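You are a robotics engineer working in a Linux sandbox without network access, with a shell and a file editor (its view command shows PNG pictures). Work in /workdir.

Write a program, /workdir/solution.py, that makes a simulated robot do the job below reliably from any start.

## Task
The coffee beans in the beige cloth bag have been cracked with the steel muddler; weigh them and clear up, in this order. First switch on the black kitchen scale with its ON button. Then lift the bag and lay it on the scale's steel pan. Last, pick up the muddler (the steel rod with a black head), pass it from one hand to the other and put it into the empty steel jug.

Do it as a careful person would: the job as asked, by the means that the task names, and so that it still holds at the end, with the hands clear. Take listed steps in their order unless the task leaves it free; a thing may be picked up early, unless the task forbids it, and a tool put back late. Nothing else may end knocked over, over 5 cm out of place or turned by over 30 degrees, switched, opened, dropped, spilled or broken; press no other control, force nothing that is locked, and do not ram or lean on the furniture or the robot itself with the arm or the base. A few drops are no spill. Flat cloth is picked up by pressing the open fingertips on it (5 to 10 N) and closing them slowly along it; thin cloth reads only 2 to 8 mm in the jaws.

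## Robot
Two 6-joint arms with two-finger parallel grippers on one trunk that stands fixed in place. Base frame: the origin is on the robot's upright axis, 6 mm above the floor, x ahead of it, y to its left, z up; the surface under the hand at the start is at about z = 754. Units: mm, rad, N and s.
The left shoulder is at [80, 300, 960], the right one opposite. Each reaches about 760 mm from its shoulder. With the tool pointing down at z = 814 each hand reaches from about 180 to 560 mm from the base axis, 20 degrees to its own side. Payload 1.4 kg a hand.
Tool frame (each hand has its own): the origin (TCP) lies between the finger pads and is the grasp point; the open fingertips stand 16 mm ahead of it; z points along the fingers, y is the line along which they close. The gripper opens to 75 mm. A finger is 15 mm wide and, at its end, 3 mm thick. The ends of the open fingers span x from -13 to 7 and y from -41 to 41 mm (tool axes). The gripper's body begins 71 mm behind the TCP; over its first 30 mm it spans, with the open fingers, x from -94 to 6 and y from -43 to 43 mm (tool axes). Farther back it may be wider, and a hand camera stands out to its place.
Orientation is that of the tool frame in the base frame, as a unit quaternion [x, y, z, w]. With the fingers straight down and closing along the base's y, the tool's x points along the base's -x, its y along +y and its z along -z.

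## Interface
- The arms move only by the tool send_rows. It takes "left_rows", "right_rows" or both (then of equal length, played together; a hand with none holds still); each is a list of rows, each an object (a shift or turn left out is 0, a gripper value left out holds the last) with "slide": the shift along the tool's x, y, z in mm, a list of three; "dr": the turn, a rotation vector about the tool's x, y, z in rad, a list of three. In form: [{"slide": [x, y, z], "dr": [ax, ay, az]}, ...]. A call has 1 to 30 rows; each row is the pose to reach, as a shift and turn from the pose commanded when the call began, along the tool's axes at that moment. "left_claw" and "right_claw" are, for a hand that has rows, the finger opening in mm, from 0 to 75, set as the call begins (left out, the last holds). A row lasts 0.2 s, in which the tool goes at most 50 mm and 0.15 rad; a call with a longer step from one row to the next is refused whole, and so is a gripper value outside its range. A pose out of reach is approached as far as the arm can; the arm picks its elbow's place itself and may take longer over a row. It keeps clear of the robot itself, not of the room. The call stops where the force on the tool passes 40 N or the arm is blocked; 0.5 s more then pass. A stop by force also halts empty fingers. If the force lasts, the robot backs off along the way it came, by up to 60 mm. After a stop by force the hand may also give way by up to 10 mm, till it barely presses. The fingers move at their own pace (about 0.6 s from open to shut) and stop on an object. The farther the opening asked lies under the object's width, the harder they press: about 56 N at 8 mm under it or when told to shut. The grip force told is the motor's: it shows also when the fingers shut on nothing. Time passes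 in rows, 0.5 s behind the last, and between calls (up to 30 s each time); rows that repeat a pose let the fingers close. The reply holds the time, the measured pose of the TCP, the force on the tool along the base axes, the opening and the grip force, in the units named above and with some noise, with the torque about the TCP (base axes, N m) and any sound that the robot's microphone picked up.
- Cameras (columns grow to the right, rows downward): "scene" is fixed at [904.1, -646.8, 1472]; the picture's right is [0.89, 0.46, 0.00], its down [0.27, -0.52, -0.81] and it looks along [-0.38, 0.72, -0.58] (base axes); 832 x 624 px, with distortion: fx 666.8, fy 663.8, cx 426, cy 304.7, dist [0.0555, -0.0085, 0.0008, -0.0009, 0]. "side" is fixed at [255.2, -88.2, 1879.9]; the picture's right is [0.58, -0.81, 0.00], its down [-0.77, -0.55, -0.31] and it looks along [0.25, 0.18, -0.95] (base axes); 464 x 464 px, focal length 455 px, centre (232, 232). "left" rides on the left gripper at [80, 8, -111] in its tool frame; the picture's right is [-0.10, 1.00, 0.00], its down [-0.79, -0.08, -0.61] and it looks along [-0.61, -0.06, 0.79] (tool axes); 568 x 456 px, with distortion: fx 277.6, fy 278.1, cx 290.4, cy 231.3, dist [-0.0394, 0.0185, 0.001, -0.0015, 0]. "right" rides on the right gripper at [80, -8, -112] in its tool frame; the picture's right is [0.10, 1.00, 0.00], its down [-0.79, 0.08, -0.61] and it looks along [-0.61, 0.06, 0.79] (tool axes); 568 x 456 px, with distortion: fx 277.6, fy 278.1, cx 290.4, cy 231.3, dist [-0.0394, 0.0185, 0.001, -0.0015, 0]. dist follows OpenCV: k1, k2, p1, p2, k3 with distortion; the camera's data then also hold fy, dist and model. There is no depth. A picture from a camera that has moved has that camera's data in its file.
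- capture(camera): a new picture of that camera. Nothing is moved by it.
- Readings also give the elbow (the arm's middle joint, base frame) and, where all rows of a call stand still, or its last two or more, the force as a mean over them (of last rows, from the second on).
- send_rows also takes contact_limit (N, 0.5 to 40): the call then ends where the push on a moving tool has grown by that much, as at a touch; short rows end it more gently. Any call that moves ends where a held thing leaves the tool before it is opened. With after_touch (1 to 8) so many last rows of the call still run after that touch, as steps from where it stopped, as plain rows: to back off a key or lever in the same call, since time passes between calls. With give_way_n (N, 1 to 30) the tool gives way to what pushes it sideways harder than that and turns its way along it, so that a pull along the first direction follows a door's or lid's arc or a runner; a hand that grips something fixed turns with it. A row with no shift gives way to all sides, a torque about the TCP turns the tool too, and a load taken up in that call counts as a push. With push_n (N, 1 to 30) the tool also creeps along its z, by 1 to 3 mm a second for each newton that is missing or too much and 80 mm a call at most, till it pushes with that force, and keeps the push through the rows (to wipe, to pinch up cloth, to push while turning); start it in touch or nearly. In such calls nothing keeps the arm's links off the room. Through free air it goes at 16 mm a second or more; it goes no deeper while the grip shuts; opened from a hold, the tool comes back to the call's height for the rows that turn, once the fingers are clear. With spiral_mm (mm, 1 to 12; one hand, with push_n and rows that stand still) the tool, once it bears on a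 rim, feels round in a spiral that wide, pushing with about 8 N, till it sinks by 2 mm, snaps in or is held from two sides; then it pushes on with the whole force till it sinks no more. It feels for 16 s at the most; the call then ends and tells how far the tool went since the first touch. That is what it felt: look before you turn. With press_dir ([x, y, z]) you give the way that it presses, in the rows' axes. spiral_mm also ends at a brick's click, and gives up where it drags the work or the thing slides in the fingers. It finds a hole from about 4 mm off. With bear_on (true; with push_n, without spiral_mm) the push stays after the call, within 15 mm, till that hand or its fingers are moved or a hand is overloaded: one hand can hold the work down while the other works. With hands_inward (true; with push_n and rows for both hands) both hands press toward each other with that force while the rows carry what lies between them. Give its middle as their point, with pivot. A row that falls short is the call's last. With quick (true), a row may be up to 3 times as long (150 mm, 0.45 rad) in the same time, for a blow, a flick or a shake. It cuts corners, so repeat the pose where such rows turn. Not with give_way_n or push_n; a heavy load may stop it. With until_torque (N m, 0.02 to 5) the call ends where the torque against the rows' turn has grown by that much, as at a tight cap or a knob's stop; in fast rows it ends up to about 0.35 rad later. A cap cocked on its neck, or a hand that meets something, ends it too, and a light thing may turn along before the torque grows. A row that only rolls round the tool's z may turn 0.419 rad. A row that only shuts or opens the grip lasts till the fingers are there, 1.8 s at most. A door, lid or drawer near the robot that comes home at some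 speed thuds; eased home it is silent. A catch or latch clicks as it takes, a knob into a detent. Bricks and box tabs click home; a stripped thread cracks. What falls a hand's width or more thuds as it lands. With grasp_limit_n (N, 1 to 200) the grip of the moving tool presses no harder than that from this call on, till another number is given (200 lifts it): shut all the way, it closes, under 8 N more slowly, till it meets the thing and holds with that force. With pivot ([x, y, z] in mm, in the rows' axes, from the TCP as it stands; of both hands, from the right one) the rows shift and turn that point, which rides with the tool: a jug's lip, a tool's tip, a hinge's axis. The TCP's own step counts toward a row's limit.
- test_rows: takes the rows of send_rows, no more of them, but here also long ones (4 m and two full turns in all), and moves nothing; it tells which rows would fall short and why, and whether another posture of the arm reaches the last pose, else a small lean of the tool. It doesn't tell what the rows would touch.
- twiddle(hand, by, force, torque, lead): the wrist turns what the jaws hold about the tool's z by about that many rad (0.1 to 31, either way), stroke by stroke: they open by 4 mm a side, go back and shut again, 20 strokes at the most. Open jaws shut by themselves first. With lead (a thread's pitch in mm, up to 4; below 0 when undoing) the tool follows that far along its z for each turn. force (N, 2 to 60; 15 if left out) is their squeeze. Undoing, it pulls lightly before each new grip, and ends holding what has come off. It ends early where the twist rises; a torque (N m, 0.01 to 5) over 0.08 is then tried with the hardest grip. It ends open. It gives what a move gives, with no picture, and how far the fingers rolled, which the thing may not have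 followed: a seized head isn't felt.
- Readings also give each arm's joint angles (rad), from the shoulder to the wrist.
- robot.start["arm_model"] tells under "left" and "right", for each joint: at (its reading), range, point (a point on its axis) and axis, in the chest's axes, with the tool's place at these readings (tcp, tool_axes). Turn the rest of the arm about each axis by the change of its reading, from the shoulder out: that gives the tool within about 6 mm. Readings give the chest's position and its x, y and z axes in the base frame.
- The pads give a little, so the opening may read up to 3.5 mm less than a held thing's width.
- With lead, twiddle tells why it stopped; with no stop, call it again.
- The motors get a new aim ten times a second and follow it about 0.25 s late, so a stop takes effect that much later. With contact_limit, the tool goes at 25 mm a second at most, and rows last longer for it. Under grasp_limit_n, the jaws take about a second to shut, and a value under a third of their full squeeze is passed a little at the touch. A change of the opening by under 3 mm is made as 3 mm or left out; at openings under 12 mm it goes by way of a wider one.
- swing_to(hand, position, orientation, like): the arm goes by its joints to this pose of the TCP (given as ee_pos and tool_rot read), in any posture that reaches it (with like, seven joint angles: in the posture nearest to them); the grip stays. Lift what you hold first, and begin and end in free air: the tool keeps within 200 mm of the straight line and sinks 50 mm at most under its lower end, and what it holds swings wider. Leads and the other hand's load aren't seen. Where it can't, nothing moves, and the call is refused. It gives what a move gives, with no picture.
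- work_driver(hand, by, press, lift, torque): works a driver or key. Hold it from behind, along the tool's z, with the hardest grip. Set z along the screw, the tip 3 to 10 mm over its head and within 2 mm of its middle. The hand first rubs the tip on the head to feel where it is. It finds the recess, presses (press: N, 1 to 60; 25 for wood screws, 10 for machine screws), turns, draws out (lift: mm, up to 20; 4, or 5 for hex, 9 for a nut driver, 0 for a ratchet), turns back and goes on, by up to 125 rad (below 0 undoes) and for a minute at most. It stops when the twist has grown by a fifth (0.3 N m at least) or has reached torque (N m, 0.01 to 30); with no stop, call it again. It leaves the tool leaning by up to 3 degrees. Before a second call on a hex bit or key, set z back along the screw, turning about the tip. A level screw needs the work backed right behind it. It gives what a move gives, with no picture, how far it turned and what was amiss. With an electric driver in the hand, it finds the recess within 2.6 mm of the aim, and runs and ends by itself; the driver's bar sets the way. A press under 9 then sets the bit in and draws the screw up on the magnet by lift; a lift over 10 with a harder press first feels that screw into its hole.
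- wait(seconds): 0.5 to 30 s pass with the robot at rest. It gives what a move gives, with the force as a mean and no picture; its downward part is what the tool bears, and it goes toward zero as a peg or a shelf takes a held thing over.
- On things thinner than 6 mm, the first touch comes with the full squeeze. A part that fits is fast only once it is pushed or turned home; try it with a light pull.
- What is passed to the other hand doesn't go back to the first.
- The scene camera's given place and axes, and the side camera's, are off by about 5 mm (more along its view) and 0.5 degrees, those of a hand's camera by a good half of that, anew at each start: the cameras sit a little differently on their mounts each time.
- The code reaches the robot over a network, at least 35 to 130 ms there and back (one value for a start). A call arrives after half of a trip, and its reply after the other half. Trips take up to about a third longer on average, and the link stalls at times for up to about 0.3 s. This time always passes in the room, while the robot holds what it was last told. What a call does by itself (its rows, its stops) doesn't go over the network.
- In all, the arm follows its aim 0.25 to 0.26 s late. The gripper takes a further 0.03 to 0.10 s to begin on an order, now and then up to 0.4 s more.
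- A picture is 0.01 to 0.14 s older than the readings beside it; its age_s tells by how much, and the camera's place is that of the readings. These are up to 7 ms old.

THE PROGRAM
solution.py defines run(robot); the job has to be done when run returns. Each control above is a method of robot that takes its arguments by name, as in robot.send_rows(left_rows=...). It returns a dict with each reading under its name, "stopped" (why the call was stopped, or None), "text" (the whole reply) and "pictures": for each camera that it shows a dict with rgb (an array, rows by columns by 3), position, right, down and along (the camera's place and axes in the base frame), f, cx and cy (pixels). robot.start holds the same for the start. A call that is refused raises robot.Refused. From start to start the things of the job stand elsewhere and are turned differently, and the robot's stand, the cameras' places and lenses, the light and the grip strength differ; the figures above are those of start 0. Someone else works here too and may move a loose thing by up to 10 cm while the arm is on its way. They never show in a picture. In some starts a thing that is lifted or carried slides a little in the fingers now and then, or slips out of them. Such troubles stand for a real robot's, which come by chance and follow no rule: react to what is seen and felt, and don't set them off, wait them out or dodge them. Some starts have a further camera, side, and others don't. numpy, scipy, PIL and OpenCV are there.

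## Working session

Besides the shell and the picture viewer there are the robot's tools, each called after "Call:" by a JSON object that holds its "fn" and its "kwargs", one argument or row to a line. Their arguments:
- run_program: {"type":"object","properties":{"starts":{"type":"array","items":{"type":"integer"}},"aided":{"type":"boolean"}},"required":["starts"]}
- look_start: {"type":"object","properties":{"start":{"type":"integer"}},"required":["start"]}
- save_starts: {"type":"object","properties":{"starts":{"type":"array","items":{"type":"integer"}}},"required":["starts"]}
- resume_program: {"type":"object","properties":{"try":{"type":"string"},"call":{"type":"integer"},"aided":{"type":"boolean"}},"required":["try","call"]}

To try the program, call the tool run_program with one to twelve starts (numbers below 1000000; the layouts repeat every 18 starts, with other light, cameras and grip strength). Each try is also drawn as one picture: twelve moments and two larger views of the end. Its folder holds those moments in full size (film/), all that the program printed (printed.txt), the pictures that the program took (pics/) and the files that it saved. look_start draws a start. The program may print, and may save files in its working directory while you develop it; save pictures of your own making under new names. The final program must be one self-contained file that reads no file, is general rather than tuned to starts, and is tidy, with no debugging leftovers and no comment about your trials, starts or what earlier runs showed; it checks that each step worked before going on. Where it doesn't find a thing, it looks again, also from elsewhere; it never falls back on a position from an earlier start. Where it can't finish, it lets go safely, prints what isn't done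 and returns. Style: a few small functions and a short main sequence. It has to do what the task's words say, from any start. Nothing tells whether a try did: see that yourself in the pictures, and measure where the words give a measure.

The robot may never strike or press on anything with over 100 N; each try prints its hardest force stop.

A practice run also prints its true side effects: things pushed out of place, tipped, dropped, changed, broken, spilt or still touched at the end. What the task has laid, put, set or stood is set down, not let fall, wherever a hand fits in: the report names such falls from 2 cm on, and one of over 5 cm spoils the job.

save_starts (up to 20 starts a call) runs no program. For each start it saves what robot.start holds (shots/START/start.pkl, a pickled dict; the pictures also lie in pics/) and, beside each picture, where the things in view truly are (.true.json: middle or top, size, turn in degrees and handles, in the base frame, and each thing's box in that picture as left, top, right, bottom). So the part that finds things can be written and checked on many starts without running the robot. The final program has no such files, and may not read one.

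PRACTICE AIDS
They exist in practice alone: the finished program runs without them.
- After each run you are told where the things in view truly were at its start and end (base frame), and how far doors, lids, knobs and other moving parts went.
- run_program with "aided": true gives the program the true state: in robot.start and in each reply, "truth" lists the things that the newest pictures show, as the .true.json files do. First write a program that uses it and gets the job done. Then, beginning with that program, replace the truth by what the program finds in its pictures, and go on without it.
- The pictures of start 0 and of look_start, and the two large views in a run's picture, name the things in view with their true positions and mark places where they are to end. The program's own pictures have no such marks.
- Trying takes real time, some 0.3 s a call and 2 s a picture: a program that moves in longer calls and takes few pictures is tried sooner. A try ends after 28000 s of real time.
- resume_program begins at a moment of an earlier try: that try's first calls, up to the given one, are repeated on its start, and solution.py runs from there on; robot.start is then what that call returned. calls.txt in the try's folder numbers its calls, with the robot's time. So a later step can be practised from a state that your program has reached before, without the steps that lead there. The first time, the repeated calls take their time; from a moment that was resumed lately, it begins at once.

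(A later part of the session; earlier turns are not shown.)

Call:
{"fn": "run_program", "kwargs": {
  "starts": [228,229,230,231,232,233,236,240,242,243,245,250]
}}

```text
start 228: the program ran to its end; ended at 376 s after 246 calls; force stops 0; side effects: none; picture: runs/032_start228/film.png
truly, at the start (base frame, mm): power button middle [316.0, 120.0, 767.0], slid to -0.0 (shut 0.0, open 1.0); cloth bag middle [794.0, 312.0, 781.0]; scale pan top [422.0, 69.0, 774.0], turned -92.0 degrees; steel muddler middle [510.0, -174.0, 763.0], turned -92.0 degrees; steel milk jug middle [453.0, 311.0, 805.0], turned 29.0 degrees; kitchen scale middle [392.0, 70.0, 762.0], turned -92.0 degrees; grey plastic tub middle [605.0, -449.0, 811.0], turned -92.0 degrees; tare button middle [313.0, 24.0, 767.0], slid to -0.0 (shut 0.0, open 1.0); dish rack middle [644.0, -515.0, 823.0], turned -92.0 degrees; long steel spoon middle [710.0, -439.0, 818.0], turned -92.0 degrees; blue-handled spoon middle [732.0, -402.0, 838.0], turned 88.0 degrees; drawstring middle [723.0, 383.0, 758.0]; steel drain tray middle [645.0, -529.0, 758.0], turned -92.0 degrees; green plastic spoon middle [761.0, -400.0, 827.0], turned 88.0 degrees; tall glass middle [260.0, -666.0, 825.0], turned -92.0 degrees; long steel spoon middle [688.0, -592.0, 760.0], turned -127.0 degrees
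truly, at the end (base frame, mm): power button middle [316.0, 120.0, 767.0], slid to -0.0 (shut 0.0, open 1.0); cloth bag middle [415.0, 49.0, 792.0]; scale pan top [422.0, 69.0, 774.0], turned -92.0 degrees; steel muddler middle [415.0, 303.0, 859.0], turned -78.0 degrees; steel milk jug middle [453.0, 310.0, 805.0], turned 29.0 degrees; tall glass middle [260.0, -666.0, 825.0], turned -92.0 degrees; drawstring middle [366.0, 101.0, 782.0]; grey plastic tub middle [605.0, -449.0, 811.0], turned -92.0 degrees; kitchen scale middle [392.0, 70.0, 762.0], turned -92.0 degrees; tare button middle [313.0, 24.0, 767.0], slid to -0.0 (shut 0.0, open 1.0)
truly, parts that move: power button slides from 0 (shut) to 1 (open) mm: -0 at the start, -0 to 1.2 on the way, -0 at the end; tare button slides from 0 (shut) to 1 (open) mm: -0 at the start, -0 to -0 on the way, -0 at the end; wire clasp turns from 0 (shut) to 100 (open) degrees: -0 at the start, -0 to -0 on the way, -0 at the end; swing stopper turns from 0 (shut) to 110 (open) degrees: 0 at the start, 0 to 0 on the way, 0 at the end
weigh_bag: the left arm fell short
weigh_bag: the left arm fell short
weigh_bag: the left arm fell short
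weigh_bag: the left arm fell short
weigh_bag: the left arm fell short
Done.

start 229: the program ran to its end; ended at 339 s after 184 calls; force stops 0; side effects: none; picture: runs/032_start229/film.png
truly, at the start (base frame, mm): power button middle [343.0, 112.0, 786.0], slid to -0.0 (shut 0.0, open 1.0); cloth bag middle [790.0, 368.0, 800.0]; scale pan top [456.0, 76.0, 794.0], turned -84.0 degrees; steel muddler middle [576.0, -153.0, 782.0], turned -84.0 degrees; steel milk jug middle [457.0, 418.0, 825.0], turned -48.0 degrees; kitchen scale middle [426.0, 72.0, 782.0], turned -84.0 degrees; tare button middle [353.0, 16.0, 786.0], slid to -0.0 (shut 0.0, open 1.0); grey plastic tub middle [707.0, -412.0, 830.0], turned -84.0 degrees; drawstring middle [710.0, 428.0, 777.0]; tall glass middle [396.0, -675.0, 845.0], turned -84.0 degrees; dish rack middle [755.0, -472.0, 842.0], turned -84.0 degrees; long steel spoon middle [811.0, -388.0, 838.0], turned -84.0 degrees; steel drain tray middle [759.0, -486.0, 778.0], turned -84.0 degrees; blue-handled spoon middle [827.0, -349.0, 857.0], turned 96.0 degrees; round wooden board middle [815.0, 318.0, 782.0], turned -84.0 degrees
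truly, at the end (base frame, mm): power button middle [343.0, 112.0, 786.0], slid to -0.0 (shut 0.0, open 1.0); cloth bag middle [447.0, 53.0, 809.0]; scale pan top [456.0, 76.0, 794.0], turned -84.0 degrees; steel muddler middle [426.0, 427.0, 877.0], turned -59.0 degrees; steel milk jug middle [457.0, 418.0, 825.0], turned -48.0 degrees; tall glass middle [396.0, -675.0, 845.0], turned -84.0 degrees; drawstring middle [376.0, 102.0, 795.0]; kitchen scale middle [426.0, 72.0, 782.0], turned -84.0 degrees; tare button middle [353.0, 16.0, 786.0], slid to -0.0 (shut 0.0, open 1.0)
truly, parts that move: power button slides from 0 (shut) to 1 (open) mm: -0 at the start, -0 to 1.2 on the way, -0 at the end; tare button slides from 0 (shut) to 1 (open) mm: -0 at the start, -0 to -0 on the way, -0 at the end; wire clasp turns from 0 (shut) to 100 (open) degrees: -0 at the start, -0 to -0 on the way, -0 at the end; swing stopper turns from 0 (shut) to 110 (open) degrees: 0 at the start, 0 to 0 on the way, 0 at the end
Done.

start 230: the program ran to its end; ended at 328 s after 180 calls; force stops 0; side effects: none; picture: runs/032_start230/film.png
truly, at the start (base frame, mm): power button middle [337.0, 106.0, 777.0], slid to -0.0 (shut 0.0, open 1.0); cloth bag middle [782.0, 367.0, 791.0]; scale pan top [450.0, 72.0, 784.0], turned -83.0 degrees; steel muddler middle [573.0, -155.0, 773.0], turned -83.0 degrees; steel milk jug middle [385.0, 270.0, 815.0], turned -119.0 degrees; kitchen scale middle [420.0, 68.0, 772.0], turned -83.0 degrees; tare button middle [348.0, 11.0, 777.0], slid to -0.0 (shut 0.0, open 1.0); grey plastic tub middle [707.0, -413.0, 821.0], turned -83.0 degrees; drawstring middle [700.0, 426.0, 768.0]; dish rack middle [756.0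, -473.0, 833.0], turned -83.0 degrees; long steel spoon middle [810.0, -388.0, 828.0], turned -83.0 degrees; steel drain tray middle [759.0, -487.0, 768.0], turned -83.0 degrees; round wooden board middle [806.0, 317.0, 773.0], turned -83.0 degrees
truly, at the end (base frame, mm): power button middle [337.0, 106.0, 777.0], slid to -0.0 (shut 0.0, open 1.0); cloth bag middle [453.0, 59.0, 803.0]; scale pan top [450.0, 72.0, 784.0], turned -83.0 degrees; steel muddler middle [373.0, 281.0, 869.0], turned -83.0 degrees; steel milk jug middle [385.0, 270.0, 815.0], turned -119.0 degrees; tall glass middle [399.0, -680.0, 835.0], turned -83.0 degrees; drawstring middle [388.0, 96.0, 792.0]; kitchen scale middle [420.0, 68.0, 772.0], turned -83.0 degrees
truly, parts that move: power button slides from 0 (shut) to 1 (open) mm: -0 at the start, -0 to 1.2 on the way, -0 at the end; tare button slides from 0 (shut) to 1 (open) mm: -0 at the start, -0 to -0 on the way, -0 at the end; wire clasp turns from 0 (shut) to 100 (open) degrees: -0 at the start, -0 to -0 on the way, -0 at the end; swing stopper turns from 0 (shut) to 110 (open) degrees: 0 at the start, 0 to 0 on the way, 0 at the end; whisk turns from 0 (shut) to 360 (open) degrees: 0.1 at the start, 0.1 to 0.1 on the way, 0.1 at the end
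Done.

start 231: the program ran to its end; ended at 445 s after 266 calls; force stops 0; side effects: none; picture: runs/032_start231/film.png
truly, at the start (base frame, mm): power button middle [340.0, -122.0, 775.0], slid to -0.0 (shut 0.0, open 1.0); cloth bag middle [829.0, -285.0, 789.0]; scale pan top [388.0, -230.0, 782.0], turned -132.0 degrees; steel muddler middle [297.0, -471.0, 771.0], turned -132.0 degrees; steel milk jug middle [541.0, 16.0, 813.0], turned -172.0 degrees; kitchen scale middle [366.0, -210.0, 770.0], turned -132.0 degrees; tare button middle [276.0, -193.0, 775.0], slid to -0.0 (shut 0.0, open 1.0); clear plastic cup middle [615.0, -531.0, 807.0], turned -112.0 degrees; filter plate middle [611.0, -652.0, 880.0], turned -132.0 degrees; coffee drip filter middle [611.0, -652.0, 923.0], turned -132.0 degrees; measuring jug middle [602.0, -635.0, 817.0], turned 118.0 degrees; filter lid middle [611.0, -652.0, 980.0], turned -132.0 degrees; round wooden board middle [808.0, -337.0, 771.0], turned -132.0 degrees
truly, at the end (base frame, mm): power button middle [340.0, -122.0, 775.0], slid to -0.0 (shut 0.0, open 1.0); cloth bag middle [369.0, -231.0, 802.0]; scale pan top [388.0, -230.0, 782.0], turned -132.0 degrees; steel muddler middle [542.0, 31.0, 867.0], turned -100.0 degrees; steel milk jug middle [541.0, 16.0, 813.0], turned -172.0 degrees; tare button middle [276.0, -193.0, 775.0], slid to -0.0 (shut 0.0, open 1.0); kitchen scale middle [366.0, -210.0, 770.0], turned -132.0 degrees; drawstring middle [401.0, -134.0, 772.0]; grey plastic tub middle [191.0, -742.0, 819.0], turned -132.0 degrees; blue-handled spoon middle [319.0, -789.0, 846.0], turned 48.0 degrees; clear plastic cup middle [615.0, -531.0, 807.0], turned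 -112.0 degrees; filter lid middle [611.0, -652.0, 980.0], turned -132.0 degrees
truly, parts that move: power button slides from 0 (shut) to 1 (open) mm: -0 at the start, -0 to 1.2 on the way, -0 at the end; tare button slides from 0 (shut) to 1 (open) mm: -0 at the start, -0 to -0 on the way, -0 at the end; wire clasp turns from 0 (shut) to 100 (open) degrees: -0 at the start, -0 to -0 on the way, -0 at the end; swing stopper turns from 0 (shut) to 110 (open) degrees: 0 at the start, 0 to 0 on the way, 0 at the end; frother button slides from 0 (shut) to 1 (open) mm: -0 at the start, -0 to -0 on the way, -0 at the end
weigh_bag: the bag slipped out of the right hand
weigh_bag: the bag lies off the middle of the pan
Done.

start 232: the program ran to its end; ended at 354 s after 200 calls; force stops 0; side effects: none; picture: runs/032_start232/film.png
truly, at the start (base frame, mm): power button middle [274.0, -199.0, 783.0], slid to -0.0 (shut 0.0, open 1.0); cloth bag middle [750.0, -396.0, 797.0]; scale pan top [314.0, -310.0, 790.0], turned -136.0 degrees; steel muddler middle [207.0, -545.0, 779.0], turned -136.0 degrees; steel milk jug middle [606.0, -56.0, 821.0], turned -169.0 degrees; kitchen scale middle [293.0, -288.0, 778.0], turned -136.0 degrees; tare button middle [205.0, -265.0, 783.0], slid to -0.0 (shut 0.0, open 1.0); clear plastic cup middle [520.0, -627.0, 816.0], turned -116.0 degrees; drawstring middle [748.0, -296.0, 774.0]; round wooden board middle [725.0, -446.0, 779.0], turned -136.0 degrees
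truly, at the end (base frame, mm): power button middle [274.0, -199.0, 783.0], slid to -0.0 (shut 0.0, open 1.0); cloth bag middle [302.0, -311.0, 807.0]; scale pan top [314.0, -310.0, 790.0], turned -136.0 degrees; steel muddler middle [606.0, -43.0, 875.0], turned -115.0 degrees; steel milk jug middle [606.0, -56.0, 821.0], turned -169.0 degrees; kitchen scale middle [293.0, -288.0, 778.0], turned -136.0 degrees; tare button middle [205.0, -265.0, 783.0], slid to -0.0 (shut 0.0, open 1.0); drawstring middle [380.0, -254.0, 781.0]; clear plastic cup middle [520.0, -627.0, 816.0], turned -116.0 degrees; filter lid middle [507.0, -747.0, 988.0], turned -136.0 degrees; coffee drip filter middle [507.0, -747.0, 932.0], turned -136.0 degrees
truly, parts that move: power button slides from 0 (shut) to 1 (open) mm: -0 at the start, -0 to 1.2 on the way, -0 at the end; tare button slides from 0 (shut) to 1 (open) mm: -0 at the start, -0 to -0 on the way, -0 at the end; wire clasp turns from 0 (shut) to 100 (open) degrees: -0 at the start, -0 to -0 on the way, -0 at the end; swing stopper turns from 0 (shut) to 110 (open) degrees: 0 at the start, 0 to 0 on the way, 0 at the end; frother button slides from 0 (shut) to 1 (open) mm: -0 at the start, -0 to -0 on the way, -0 at the end
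Done.

start 233: the program ran to its end; ended at 330 s after 189 calls; force stops 0; side effects: none; picture: runs/032_start233/film.png
truly, at the start (base frame, mm): power button middle [372.0, 77.0, 784.0], slid to -0.0 (shut 0.0, open 1.0); cloth bag middle [815.0, 339.0, 798.0]; scale pan top [485.0, 42.0, 791.0], turned -83.0 degrees; steel muddler middle [608.0, -184.0, 780.0], turned -83.0 degrees; steel milk jug middle [515.0, 240.0, 822.0], turned -74.0 degrees; kitchen scale middle [455.0, 39.0, 779.0], turned -83.0 degrees; tare button middle [383.0, -18.0, 784.0], slid to -0.0 (shut 0.0, open 1.0); drawstring middle [734.0, 398.0, 775.0]; grey plastic tub middle [743.0, -442.0, 828.0], turned -83.0 degrees; dish rack middle [792.0, -501.0, 840.0], turned -83.0 degrees
truly, at the end (base frame, mm): power button middle [372.0, 77.0, 784.0], slid to -0.0 (shut 0.0, open 1.0); cloth bag middle [479.0, 23.0, 807.0]; scale pan top [485.0, 42.0, 791.0], turned -83.0 degrees; steel muddler middle [489.0, 254.0, 877.0], turned -85.0 degrees; steel milk jug middle [515.0, 240.0, 822.0], turned -74.0 degrees; tall glass middle [435.0, -709.0, 842.0], turned -83.0 degrees; drawstring middle [438.0, 75.0, 799.0]; tare button middle [383.0, -18.0, 784.0], slid to -0.0 (shut 0.0, open 1.0)
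truly, parts that move: power button slides from 0 (shut) to 1 (open) mm: -0 at the start, -0 to 1.2 on the way, -0 at the end; tare button slides from 0 (shut) to 1 (open) mm: -0 at the start, -0 to -0 on the way, -0 at the end; wire clasp turns from 0 (shut) to 100 (open) degrees: -0 at the start, -0 to -0 on the way, -0 at the end; swing stopper turns from 0 (shut) to 110 (open) degrees: 0 at the start, 0 to 0 on the way, 0 at the end; whisk turns from 0 (shut) to 360 (open) degrees: 0.1 at the start, 0.1 to 0.1 on the way, 0.1 at the end
Done.

start 236: the program ran to its end; ended at 361 s after 208 calls; force stops 0; side effects: none; picture: runs/032_start236/film.png
truly, at the start (base frame, mm): power button middle [227.0, -178.0, 770.0], slid to -0.0 (shut 0.0, open 1.0); cloth bag middle [695.0, -394.0, 784.0]; scale pan top [263.0, -291.0, 777.0], turned -138.0 degrees; steel muddler middle [147.0, -521.0, 766.0], turned -138.0 degrees; steel milk jug middle [474.0, -133.0, 808.0], turned 8.0 degrees; kitchen scale middle [243.0, -268.0, 765.0], turned -138.0 degrees; tare button middle [156.0, -242.0, 770.0], slid to -0.0 (shut 0.0, open 1.0); drawstring middle [697.0, -294.0, 761.0]; clear plastic cup middle [456.0, -615.0, 803.0], turned -118.0 degrees; round wooden board middle [669.0, -443.0, 766.0], turned -138.0 degrees; filter plate middle [439.0, -735.0, 875.0], turned -138.0 degrees; coffee drip filter middle [439.0, -735.0, 919.0], turned -138.0 degrees; measuring jug middle [431.0, -717.0, 812.0], turned 112.0 degrees; filter lid middle [439.0, -735.0, 975.0], turned -138.0 degrees
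truly, at the end (base frame, mm): power button middle [227.0, -178.0, 770.0], slid to -0.0 (shut 0.0, open 1.0); cloth bag middle [272.0, -303.0, 793.0]; scale pan top [263.0, -291.0, 777.0], turned -138.0 degrees; steel muddler middle [444.0, -118.0, 863.0], turned -120.0 degrees; steel milk jug middle [474.0, -133.0, 808.0], turned 8.0 degrees; kitchen scale middle [243.0, -268.0, 765.0], turned -138.0 degrees; drawstring middle [243.0, -214.0, 782.0]; tare button middle [156.0, -242.0, 770.0], slid to -0.0 (shut 0.0, open 1.0); clear plastic cup middle [456.0, -615.0, 803.0], turned -118.0 degrees; filter lid middle [439.0, -735.0, 975.0], turned -138.0 degrees; coffee drip filter middle [439.0, -735.0, 919.0], turned -138.0 degrees; filter plate middle [439.0, -735.0, 875.0], turned -138.0 degrees; measuring jug middle [431.0, -717.0, 812.0], turned 112.0 degrees
truly, parts that move: power button slides from 0 (shut) to 1 (open) mm: -0 at the start, -0 to 0.9 on the way, -0 at the end; tare button slides from 0 (shut) to 1 (open) mm: -0 at the start, -0 to -0 on the way, -0 at the end; wire clasp turns from 0 (shut) to 100 (open) degrees: -0 at the start, -0 to -0 on the way, -0 at the end; swing stopper turns from 0 (shut) to 110 (open) degrees: 0 at the start, 0 to 0 on the way, 0 at the end; frother button slides from 0 (shut) to 1 (open) mm: -0 at the start, -0 to -0 on the way, -0 at the end
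switch_on: the scale seems to have been moved
Done.

start 240: the program ran to its end; ended at 333 s after 189 calls; force stops 0; side effects: none; picture: runs/032_start240/film.png
truly, at the start (base frame, mm): power button middle [279.0, -149.0, 782.0], slid to -0.0 (shut 0.0, open 1.0); cloth bag middle [734.0, -390.0, 796.0]; scale pan top [308.0, -263.0, 789.0], turned -142.0 degrees; steel muddler middle [180.0, -487.0, 778.0], turned -142.0 degrees; steel milk jug middle [426.0, -89.0, 820.0], turned 98.0 degrees; kitchen scale middle [290.0, -239.0, 777.0], turned -142.0 degrees; tare button middle [204.0, -208.0, 782.0], slid to -0.0 (shut 0.0, open 1.0); clear plastic cup middle [484.0, -598.0, 815.0], turned -122.0 degrees; round wooden board middle [705.0, -437.0, 778.0], turned -142.0 degrees; drawstring middle [742.0, -290.0, 773.0]; filter plate middle [459.0, -717.0, 887.0], turned -142.0 degrees; measuring jug middle [453.0, -698.0, 824.0], turned 108.0 degrees; coffee drip filter middle [459.0, -717.0, 931.0], turned -142.0 degrees; filter lid middle [459.0, -717.0, 987.0], turned -142.0 degrees
truly, at the end (base frame, mm): power button middle [279.0, -149.0, 782.0], slid to -0.0 (shut 0.0, open 1.0); cloth bag middle [306.0, -258.0, 806.0]; scale pan top [308.0, -263.0, 789.0], turned -142.0 degrees; steel muddler middle [413.0, -94.0, 874.0], turned -129.0 degrees; steel milk jug middle [426.0, -89.0, 820.0], turned 98.0 degrees; kitchen scale middle [290.0, -239.0, 777.0], turned -142.0 degrees; tare button middle [204.0, -208.0, 782.0], slid to -0.0 (shut 0.0, open 1.0); drawstring middle [386.0, -220.0, 781.0]; clear plastic cup middle [484.0, -598.0, 815.0], turned -122.0 degrees; filter lid middle [459.0, -717.0, 987.0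], turned -142.0 degrees; coffee drip filter middle [459.0, -717.0, 931.0], turned -142.0 degrees; filter plate middle [459.0, -717.0, 887.0], turned -142.0 degrees; measuring jug middle [453.0, -698.0, 824.0], turned 108.0 degrees; blue-handled spoon middle [148.0, -804.0, 853.0], turned 38.0 degrees; grey plastic tub middle [31.0, -736.0, 826.0], turned -142.0 degrees
truly, parts that move: power button slides from 0 (shut) to 1 (open) mm: -0 at the start, -0 to 1.2 on the way, -0 at the end; tare button slides from 0 (shut) to 1 (open) mm: -0 at the start, -0 to -0 on the way, -0 at the end; wire clasp turns from 0 (shut) to 100 (open) degrees: -0 at the start, -0 to -0 on the way, -0 at the end; swing stopper turns from 0 (shut) to 110 (open) degrees: 0 at the start, 0 to 0 on the way, 0 at the end; whisk turns from 0 (shut) to 360 (open) degrees: 0.1 at the start, 0.1 to 0.1 on the way, 0.1 at the end
Done.

start 242: the program ran to its end; ended at 447 s after 275 calls; force stops 0; side effects: none; picture: runs/032_start242/film.png
truly, at the start (base frame, mm): power button middle [188.0, 334.0, 782.0], slid to -0.0 (shut 0.0, open 1.0); cloth bag middle [408.0, 799.0, 795.0]; scale pan top [301.0, 368.0, 789.0], turned -49.0 degrees; steel muddler middle [530.0, 250.0, 777.0], turned -49.0 degrees; steel milk jug middle [78.0, 577.0, 820.0], turned -143.0 degrees; kitchen scale middle [278.0, 349.0, 777.0], turned -49.0 degrees; tare button middle [251.0, 261.0, 782.0], slid to -0.0 (shut 0.0, open 1.0); tall glass middle [681.0, -282.0, 840.0], turned -49.0 degrees; clear plastic cup middle [627.0, 559.0, 814.0], turned -29.0 degrees; filter plate middle [747.0, 540.0, 887.0], turned -49.0 degrees; measuring jug middle [729.0, 533.0, 824.0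], turned -159.0 degrees; coffee drip filter middle [747.0, 540.0, 930.0], turned -49.0 degrees; filter lid middle [747.0, 540.0, 987.0], turned -49.0 degrees; grey plastic tub middle [786.0, 112.0, 826.0], turned -49.0 degrees
truly, at the end (base frame, mm): power button middle [188.0, 334.0, 782.0], slid to -0.0 (shut 0.0, open 1.0); cloth bag middle [292.0, 383.0, 807.0]; scale pan top [301.0, 368.0, 789.0], turned -49.0 degrees; steel muddler middle [94.0, 568.0, 872.0], turned 20.0 degrees; steel milk jug middle [78.0, 576.0, 820.0], turned -143.0 degrees; drawstring middle [271.0, 462.0, 777.0]; kitchen scale middle [278.0, 349.0, 777.0], turned -49.0 degrees; tare button middle [251.0, 261.0, 782.0], slid to -0.0 (shut 0.0, open 1.0)
truly, parts that move: power button slides from 0 (shut) to 1 (open) mm: -0 at the start, -0 to 1.2 on the way, -0 at the end; tare button slides from 0 (shut) to 1 (open) mm: -0 at the start, -0 to -0 on the way, -0 at the end; wire clasp turns from 0 (shut) to 100 (open) degrees: -0 at the start, -0 to -0 on the way, -0 at the end; swing stopper turns from 0 (shut) to 110 (open) degrees: 0 at the start, 0 to 0 on the way, 0 at the end; whisk turns from 0 (shut) to 360 (open) degrees: 0.1 at the start, 0.1 to 0.1 on the way, 0.1 at the end
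weigh_bag: the bag lies off the middle of the pan
weigh_bag: the bag seems to have been moved
Done.

start 243: the program ran to its end; ended at 430 s after 271 calls; force stops 0; side effects: none; picture: runs/032_start243/film.png
truly, at the start (base frame, mm): power button middle [273.0, -173.0, 773.0], slid to -0.0 (shut 0.0, open 1.0); cloth bag middle [742.0, -386.0, 787.0]; scale pan top [309.0, -286.0, 781.0], turned -138.0 degrees; steel muddler middle [194.0, -517.0, 769.0], turned -138.0 degrees; steel milk jug middle [431.0, -194.0, 812.0], turned -55.0 degrees; kitchen scale middle [289.0, -263.0, 769.0], turned -138.0 degrees; tare button middle [202.0, -237.0, 773.0], slid to -0.0 (shut 0.0, open 1.0); clear plastic cup middle [505.0, -609.0, 806.0], turned -118.0 degrees; drawstring middle [744.0, -286.0, 764.0]; round wooden board middle [716.0, -435.0, 769.0], turned -138.0 degrees; filter plate middle [488.0, -729.0, 879.0], turned -138.0 degrees; coffee drip filter middle [488.0, -729.0, 922.0], turned -138.0 degrees; measuring jug middle [480.0, -711.0, 815.0], turned 112.0 degrees; filter lid middle [488.0, -729.0, 978.0], turned -138.0 degrees
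truly, at the end (base frame, mm): power button middle [273.0, -173.0, 773.0], slid to -0.0 (shut 0.0, open 1.0); cloth bag middle [309.0, -305.0, 797.0]; scale pan top [310.0, -286.0, 781.0], turned -138.0 degrees; steel muddler middle [408.0, -160.0, 859.0], turned -119.0 degrees; steel milk jug middle [431.0, -193.0, 812.0], turned -55.0 degrees; drawstring middle [248.0, -370.0, 772.0]; kitchen scale middle [289.0, -263.0, 769.0], turned -138.0 degrees; tare button middle [202.0, -237.0, 773.0], slid to -0.0 (shut 0.0, open 1.0); clear plastic cup middle [505.0, -609.0, 806.0], turned -118.0 degrees; filter lid middle [488.0, -729.0, 978.0], turned -138.0 degrees; coffee drip filter middle [488.0, -729.0, 922.0], turned -138.0 degrees; filter plate middle [488.0, -729.0, 879.0], turned -138.0 degrees; measuring jug middle [480.0, -711.0, 815.0], turned 112.0 degrees
truly, parts that move: power button slides from 0 (shut) to 1 (open) mm: -0 at the start, -0 to 1.2 on the way, -0 at the end; tare button slides from 0 (shut) to 1 (open) mm: -0 at the start, -0 to -0 on the way, -0 at the end; wire clasp turns from 0 (shut) to 100 (open) degrees: -0 at the start, -0 to -0 on the way, -0 at the end; swing stopper turns from 0 (shut) to 110 (open) degrees: 0 at the start, 0 to 0 on the way, 0 at the end; frother button slides from 0 (shut) to 1 (open) mm: -0 at the start, -0 to -0 on the way, -0 at the end
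weigh_bag: the bag lies off the middle of the pan
weigh_bag: the bag seems to have been moved
weigh_bag: the bag seems to have been moved
Done.

start 245: the program ran to its end; ended at 335 s after 197 calls; force stops 0; side effects: none; picture: runs/032_start245/film.png
truly, at the start (base frame, mm): power button middle [274.0, -147.0, 771.0], slid to -0.0 (shut 0.0, open 1.0); cloth bag middle [770.0, -285.0, 785.0]; scale pan top [327.0, -253.0, 778.0], turned -129.0 degrees; steel muddler middle [249.0, -499.0, 767.0], turned -129.0 degrees; steel milk jug middle [554.0, 35.0, 809.0], turned 12.0 degrees; kitchen scale middle [304.0, -234.0, 766.0], turned -129.0 degrees; tare button middle [213.0, -222.0, 771.0], slid to -0.0 (shut 0.0, open 1.0); clear plastic cup middle [570.0, -542.0, 804.0], turned -109.0 degrees; round wooden board middle [752.0, -338.0, 767.0], turned -129.0 degrees; drawstring middle [756.0, -186.0, 762.0]; filter plate middle [572.0, -663.0, 876.0], turned -129.0 degrees; coffee drip filter middle [572.0, -663.0, 920.0], turned -129.0 degrees; measuring jug middle [562.0, -647.0, 813.0], turned 121.0 degrees; filter lid middle [572.0, -663.0, 976.0], turned -129.0 degrees
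truly, at the end (base frame, mm): power button middle [274.0, -147.0, 771.0], slid to -0.0 (shut 0.0, open 1.0); cloth bag middle [328.0, -253.0, 792.0]; scale pan top [327.0, -253.0, 778.0], turned -129.0 degrees; steel muddler middle [516.0, 38.0, 863.0], turned -119.0 degrees; steel milk jug middle [554.0, 35.0, 809.0], turned 12.0 degrees; kitchen scale middle [304.0, -234.0, 766.0], turned -129.0 degrees; drawstring middle [406.0, -203.0, 768.0]; clear plastic cup middle [570.0, -542.0, 804.0], turned -109.0 degrees; filter lid middle [572.0, -663.0, 976.0], turned -129.0 degrees; grey plastic tub middle [157.0, -775.0, 815.0], turned -129.0 degrees; coffee drip filter middle [572.0, -663.0, 920.0], turned -129.0 degrees; filter plate middle [572.0, -663.0, 876.0], turned -129.0 degrees; blue-handled spoon middle [287.0, -815.0, 842.0], turned 51.0 degrees
truly, parts that move: power button slides from 0 (shut) to 1 (open) mm: -0 at the start, -0 to 1.2 on the way, -0 at the end; tare button slides from 0 (shut) to 1 (open) mm: -0 at the start, -0 to -0 on the way, -0 at the end; wire clasp turns from 0 (shut) to 100 (open) degrees: -0 at the start, -0 to -0 on the way, -0 at the end; swing stopper turns from 0 (shut) to 110 (open) degrees: 0 at the start, 0 to 0 on the way, 0 at the end; whisk turns from 0 (shut) to 360 (open) degrees: 0.1 at the start, 0.1 to 0.1 on the way, 0.1 at the end
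Done.

start 250: the program ran to its end; ended at 372 s after 204 calls; force stops 0; side effects: none; picture: runs/032_start250/film.png
truly, at the start (base frame, mm): power button middle [274.0, -199.0, 783.0], slid to -0.0 (shut 0.0, open 1.0); cloth bag middle [750.0, -396.0, 797.0]; scale pan top [314.0, -310.0, 790.0], turned -136.0 degrees; steel muddler middle [207.0, -545.0, 779.0], turned -136.0 degrees; steel milk jug middle [606.0, -56.0, 821.0], turned -169.0 degrees; kitchen scale middle [293.0, -288.0, 778.0], turned -136.0 degrees; tare button middle [205.0, -265.0, 783.0], slid to -0.0 (shut 0.0, open 1.0); clear plastic cup middle [520.0, -627.0, 816.0], turned -116.0 degrees; drawstring middle [748.0, -296.0, 774.0]; round wooden board middle [725.0, -446.0, 779.0], turned -136.0 degrees
truly, at the end (base frame, mm): power button middle [274.0, -199.0, 783.0], slid to -0.0 (shut 0.0, open 1.0); cloth bag middle [305.0, -311.0, 806.0]; scale pan top [314.0, -310.0, 790.0], turned -136.0 degrees; steel muddler middle [607.0, -41.0, 874.0], turned -113.0 degrees; steel milk jug middle [606.0, -56.0, 821.0], turned -169.0 degrees; kitchen scale middle [293.0, -288.0, 778.0], turned -136.0 degrees; tare button middle [205.0, -265.0, 783.0], slid to -0.0 (shut 0.0, open 1.0); drawstring middle [401.0, -277.0, 782.0]; clear plastic cup middle [520.0, -627.0, 816.0], turned -116.0 degrees; filter lid middle [507.0, -747.0, 988.0], turned -136.0 degrees; coffee drip filter middle [507.0, -747.0, 932.0], turned -136.0 degrees
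truly, parts that move: power button slides from 0 (shut) to 1 (open) mm: -0 at the start, -0 to 1.2 on the way, -0 at the end; tare button slides from 0 (shut) to 1 (open) mm: -0 at the start, -0 to -0 on the way, -0 at the end; wire clasp turns from 0 (shut) to 100 (open) degrees: -0 at the start, -0 to -0 on the way, -0 at the end; swing stopper turns from 0 (shut) to 110 (open) degrees: 0 at the start, 0 to 0 on the way, 0 at the end; frother button slides from 0 (shut) to 1 (open) mm: -0 at the start, -0 to -0 on the way, -0 at the end
Done.
```

```bash
cd /workdir/dev && cat k5.py; OMP_NUM_THREADS=1 python3 k5.py '032_*'; ls ../runs/032_start228 ../runs/032_start228/pics | head -80
```

```text
import glob,sys
from PIL import Image,ImageDraw
F=sorted(glob.glob('/workdir/runs/%s/film.png'%sys.argv[1])); z=Image.new('RGB',(1600,400*((len(F)+2)//3)))
for i,f in enumerate(F):
    a=Image.open(f).convert('RGB').crop((53,600,586,1000)); ImageDraw.Draw(a).text((4,4),f.split('/')[-2],fill='red',font_size=20); z.paste(a,(i%3*533,i//3*400))
z.save('/workdir/out/z.png')
../runs/032_start228:
calls.txt
film
film.png
pics
printed.txt
solution.py

../runs/032_start228/pics:
000_left.json
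000_left.png
000_right.json
000_right.png
000_scene.json
000_scene.png
000_side.json
000_side.png
004_scene.json
004_scene.png
005_side.json
005_side.png
008_left.json
008_left.png
010_left.json
010_left.png
013_left.json
013_left.png
017_left.json
017_left.png
019_left.json
019_left.png
025_right.json
025_right.png
028_right.json
028_right.png
030_right.json
030_right.png
034_right.json
034_right.png
037_scene.json
037_scene.png
038_side.json
038_side.png
039_scene.json
039_scene.png
040_side.json
040_side.png
043_left.json
043_left.png
045_scene.json
045_scene.png
046_side.json
046_side.png
049_right.json
049_right.png
052_scene.json
052_scene.png
053_side.json
053_side.png
056_left.json
056_left.png
059_left.json
059_left.png
062_scene.json
062_scene.png
063_side.json
063_side.png
064_left.json
064_left.png
065_right.json
065_right.png
069_scene.json
069_scene.png
070_side.json
070_side.png
071_left.json
071_left.png
072_right.json
072_right.png
077_left.json
```

View /workdir/out/z.png

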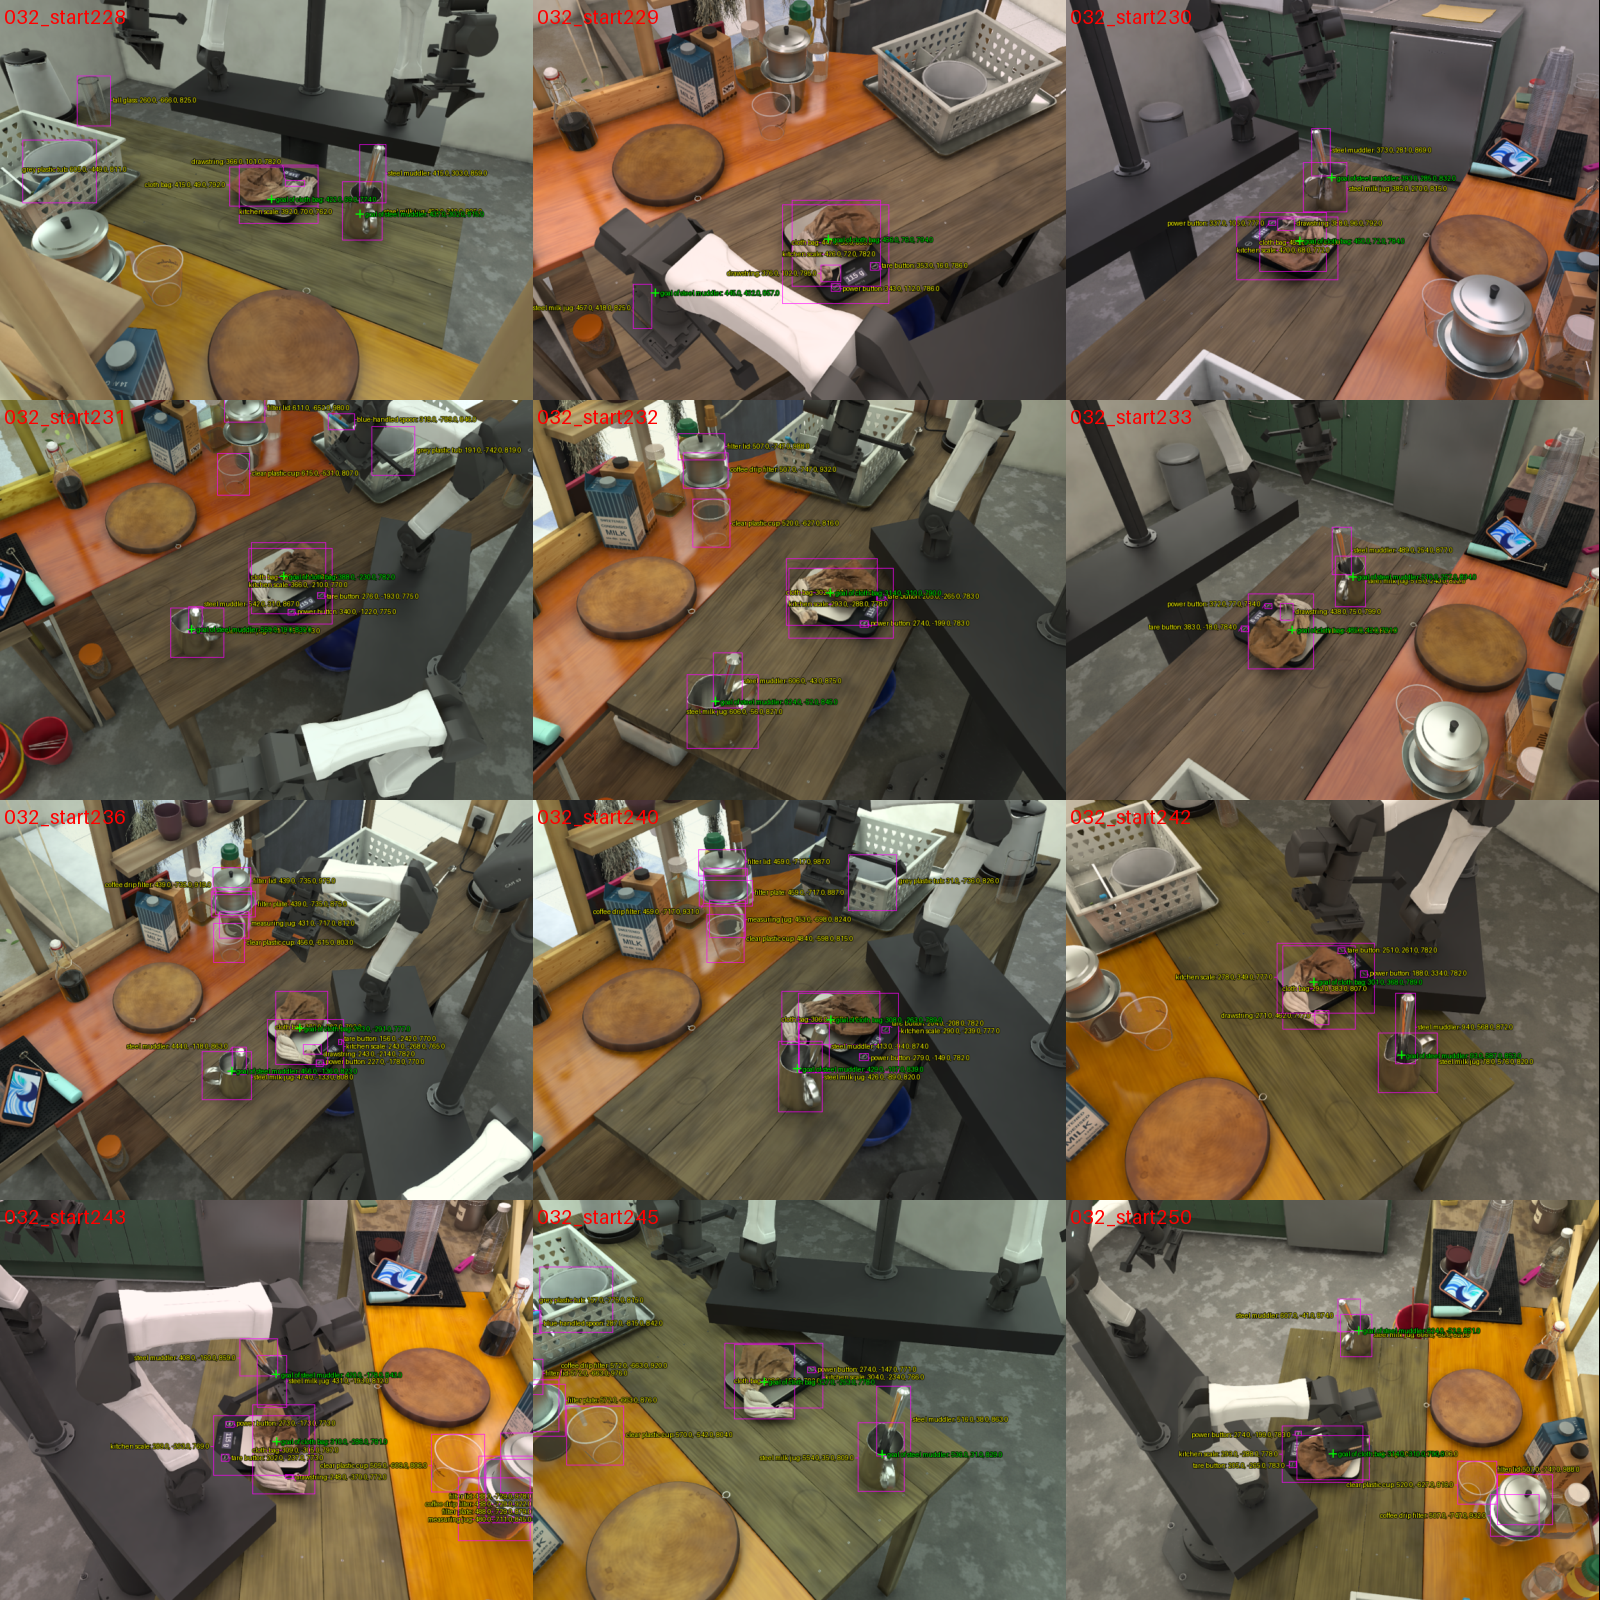

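```bash
cd /workdir; sed -n 76,165p runs/032_start228/calls.txt | cut -c1-260; cat dev/h11.py
```

```text
76 143.0 s send_rows
77 143.8 s send_rows
78 143.9 s capture
79 144.3 s capture
80 144.6 s capture
81 144.9 s capture
82 149.6 s send_rows
83 152.1 s send_rows
84 158.7 s send_rows
85 165.2 s send_rows
86 170.6 s send_rows
87 170.8 s capture
88 171.1 s capture
89 171.2 s capture
90 171.5 s capture
91 171.8 s capture
92 172.1 s capture
93 173.7 s send_rows
94 174.5 s swing_to
95 175.6 s send_rows
96 176.5 s swing_to
97 179.2 s send_rows
98 179.4 s capture
99 179.8 s capture
100 179.9 s capture
101 180.2 s capture
102 180.4 s capture
103 180.7 s capture
104 182.3 s send_rows
105 183.2 s swing_to
106 184.2 s send_rows
107 185.1 s swing_to
108 187.8 s send_rows
109 188.0 s capture
110 188.4 s capture
111 188.5 s capture
112 188.8 s capture
113 189.1 s capture
114 189.4 s capture
115 191.0 s send_rows
116 191.9 s swing_to
117 192.9 s send_rows
118 193.8 s swing_to
119 196.6 s send_rows
120 196.8 s capture
121 197.1 s capture
122 197.3 s capture
123 197.6 s capture
124 197.8 s capture
125 198.1 s capture
126 199.7 s send_rows
127 200.6 s swing_to
128 201.6 s send_rows
129 202.5 s swing_to
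130 205.2 s send_rows
131 205.4 s capture
132 205.8 s capture
133 205.9 s capture
134 206.2 s capture
135 206.5 s capture
136 206.8 s capture
137 208.4 s send_rows
138 209.3 s swing_to
139 210.3 s send_rows
140 211.2 s swing_to
141 213.9 s send_rows
142 214.2 s capture
143 214.5 s capture
144 214.7 s capture
145 214.9 s capture
146 215.2 s capture
147 215.5 s capture
148 217.5 s send_rows
149 218.3 s send_rows
150 219.1 s send_rows
151 220.0 s send_rows
152 221.4 s send_rows
153 222.2 s send_rows
154 222.4 s capture
155 222.7 s capture
156 222.9 s capture
157 223.2 s capture
158 225.8 s send_rows
159 226.9 s send_rows
160 227.9 s send_rows
161 230.8 s send_rows
162 230.9 s capture
163 232.9 s send_rows
164 238.7 s send_rows
165 241.3 s send_rows
"""the laid bag with the display, for each run"""
from off import *
from collections import defaultdict
G=defaultdict(list)
for r in records(sys.argv[1]): G[r['run']].append(r)
ims=[]
for k,R in sorted(G.items(),key=lambda x:int(x[0][9:])%18):
    t=true_poses(shot(int(k[9:])%18)[1])['scale']; F=standing(*t)
    B=[r for r in R if r['tag']=='measure' and r['name']=='bag'][-1]; c=place(np.linalg.inv(F),[B['truth']['cloth bag']['centre']])[0]
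    if length(c[:2])>150: continue
    def q(r):
        v=rview(r); P=place(F,[(-108+a,b,18) for a in(-12,12) for b in(-25,25)]); u=v.pixels(P)
        ok=np.isfinite(sample(v.image,u[None])).all() and not behind_bar(where(v.frame())[None],P)[0]
        return ok*cv2.contourArea(np.float32(u[[0,1,3,2]]))
    D=max([r for r in R if r['call']>=B['call']],key=q)
    a=plan(rview(B),F@shift(-10,0,24),135,135,2); b=plan(rview(D),F@shift(-108,0,18),12,33.75,.5)
    ims.append(label(label(np.vstack([a,b]),'%s L%d'%(k[9:],int(k[9:])%18)),'%d %d %d'%tuple(c),130))
save(tile(ims,11))
```

```bash
cd /workdir && cat > solution.py <<'E'
def run(robot):
    print(robot.start["text"][:1500])
    for c in ("scene", "side", "left", "right"):
        robot.capture(camera=c)
E
```

```text
(no output)
```

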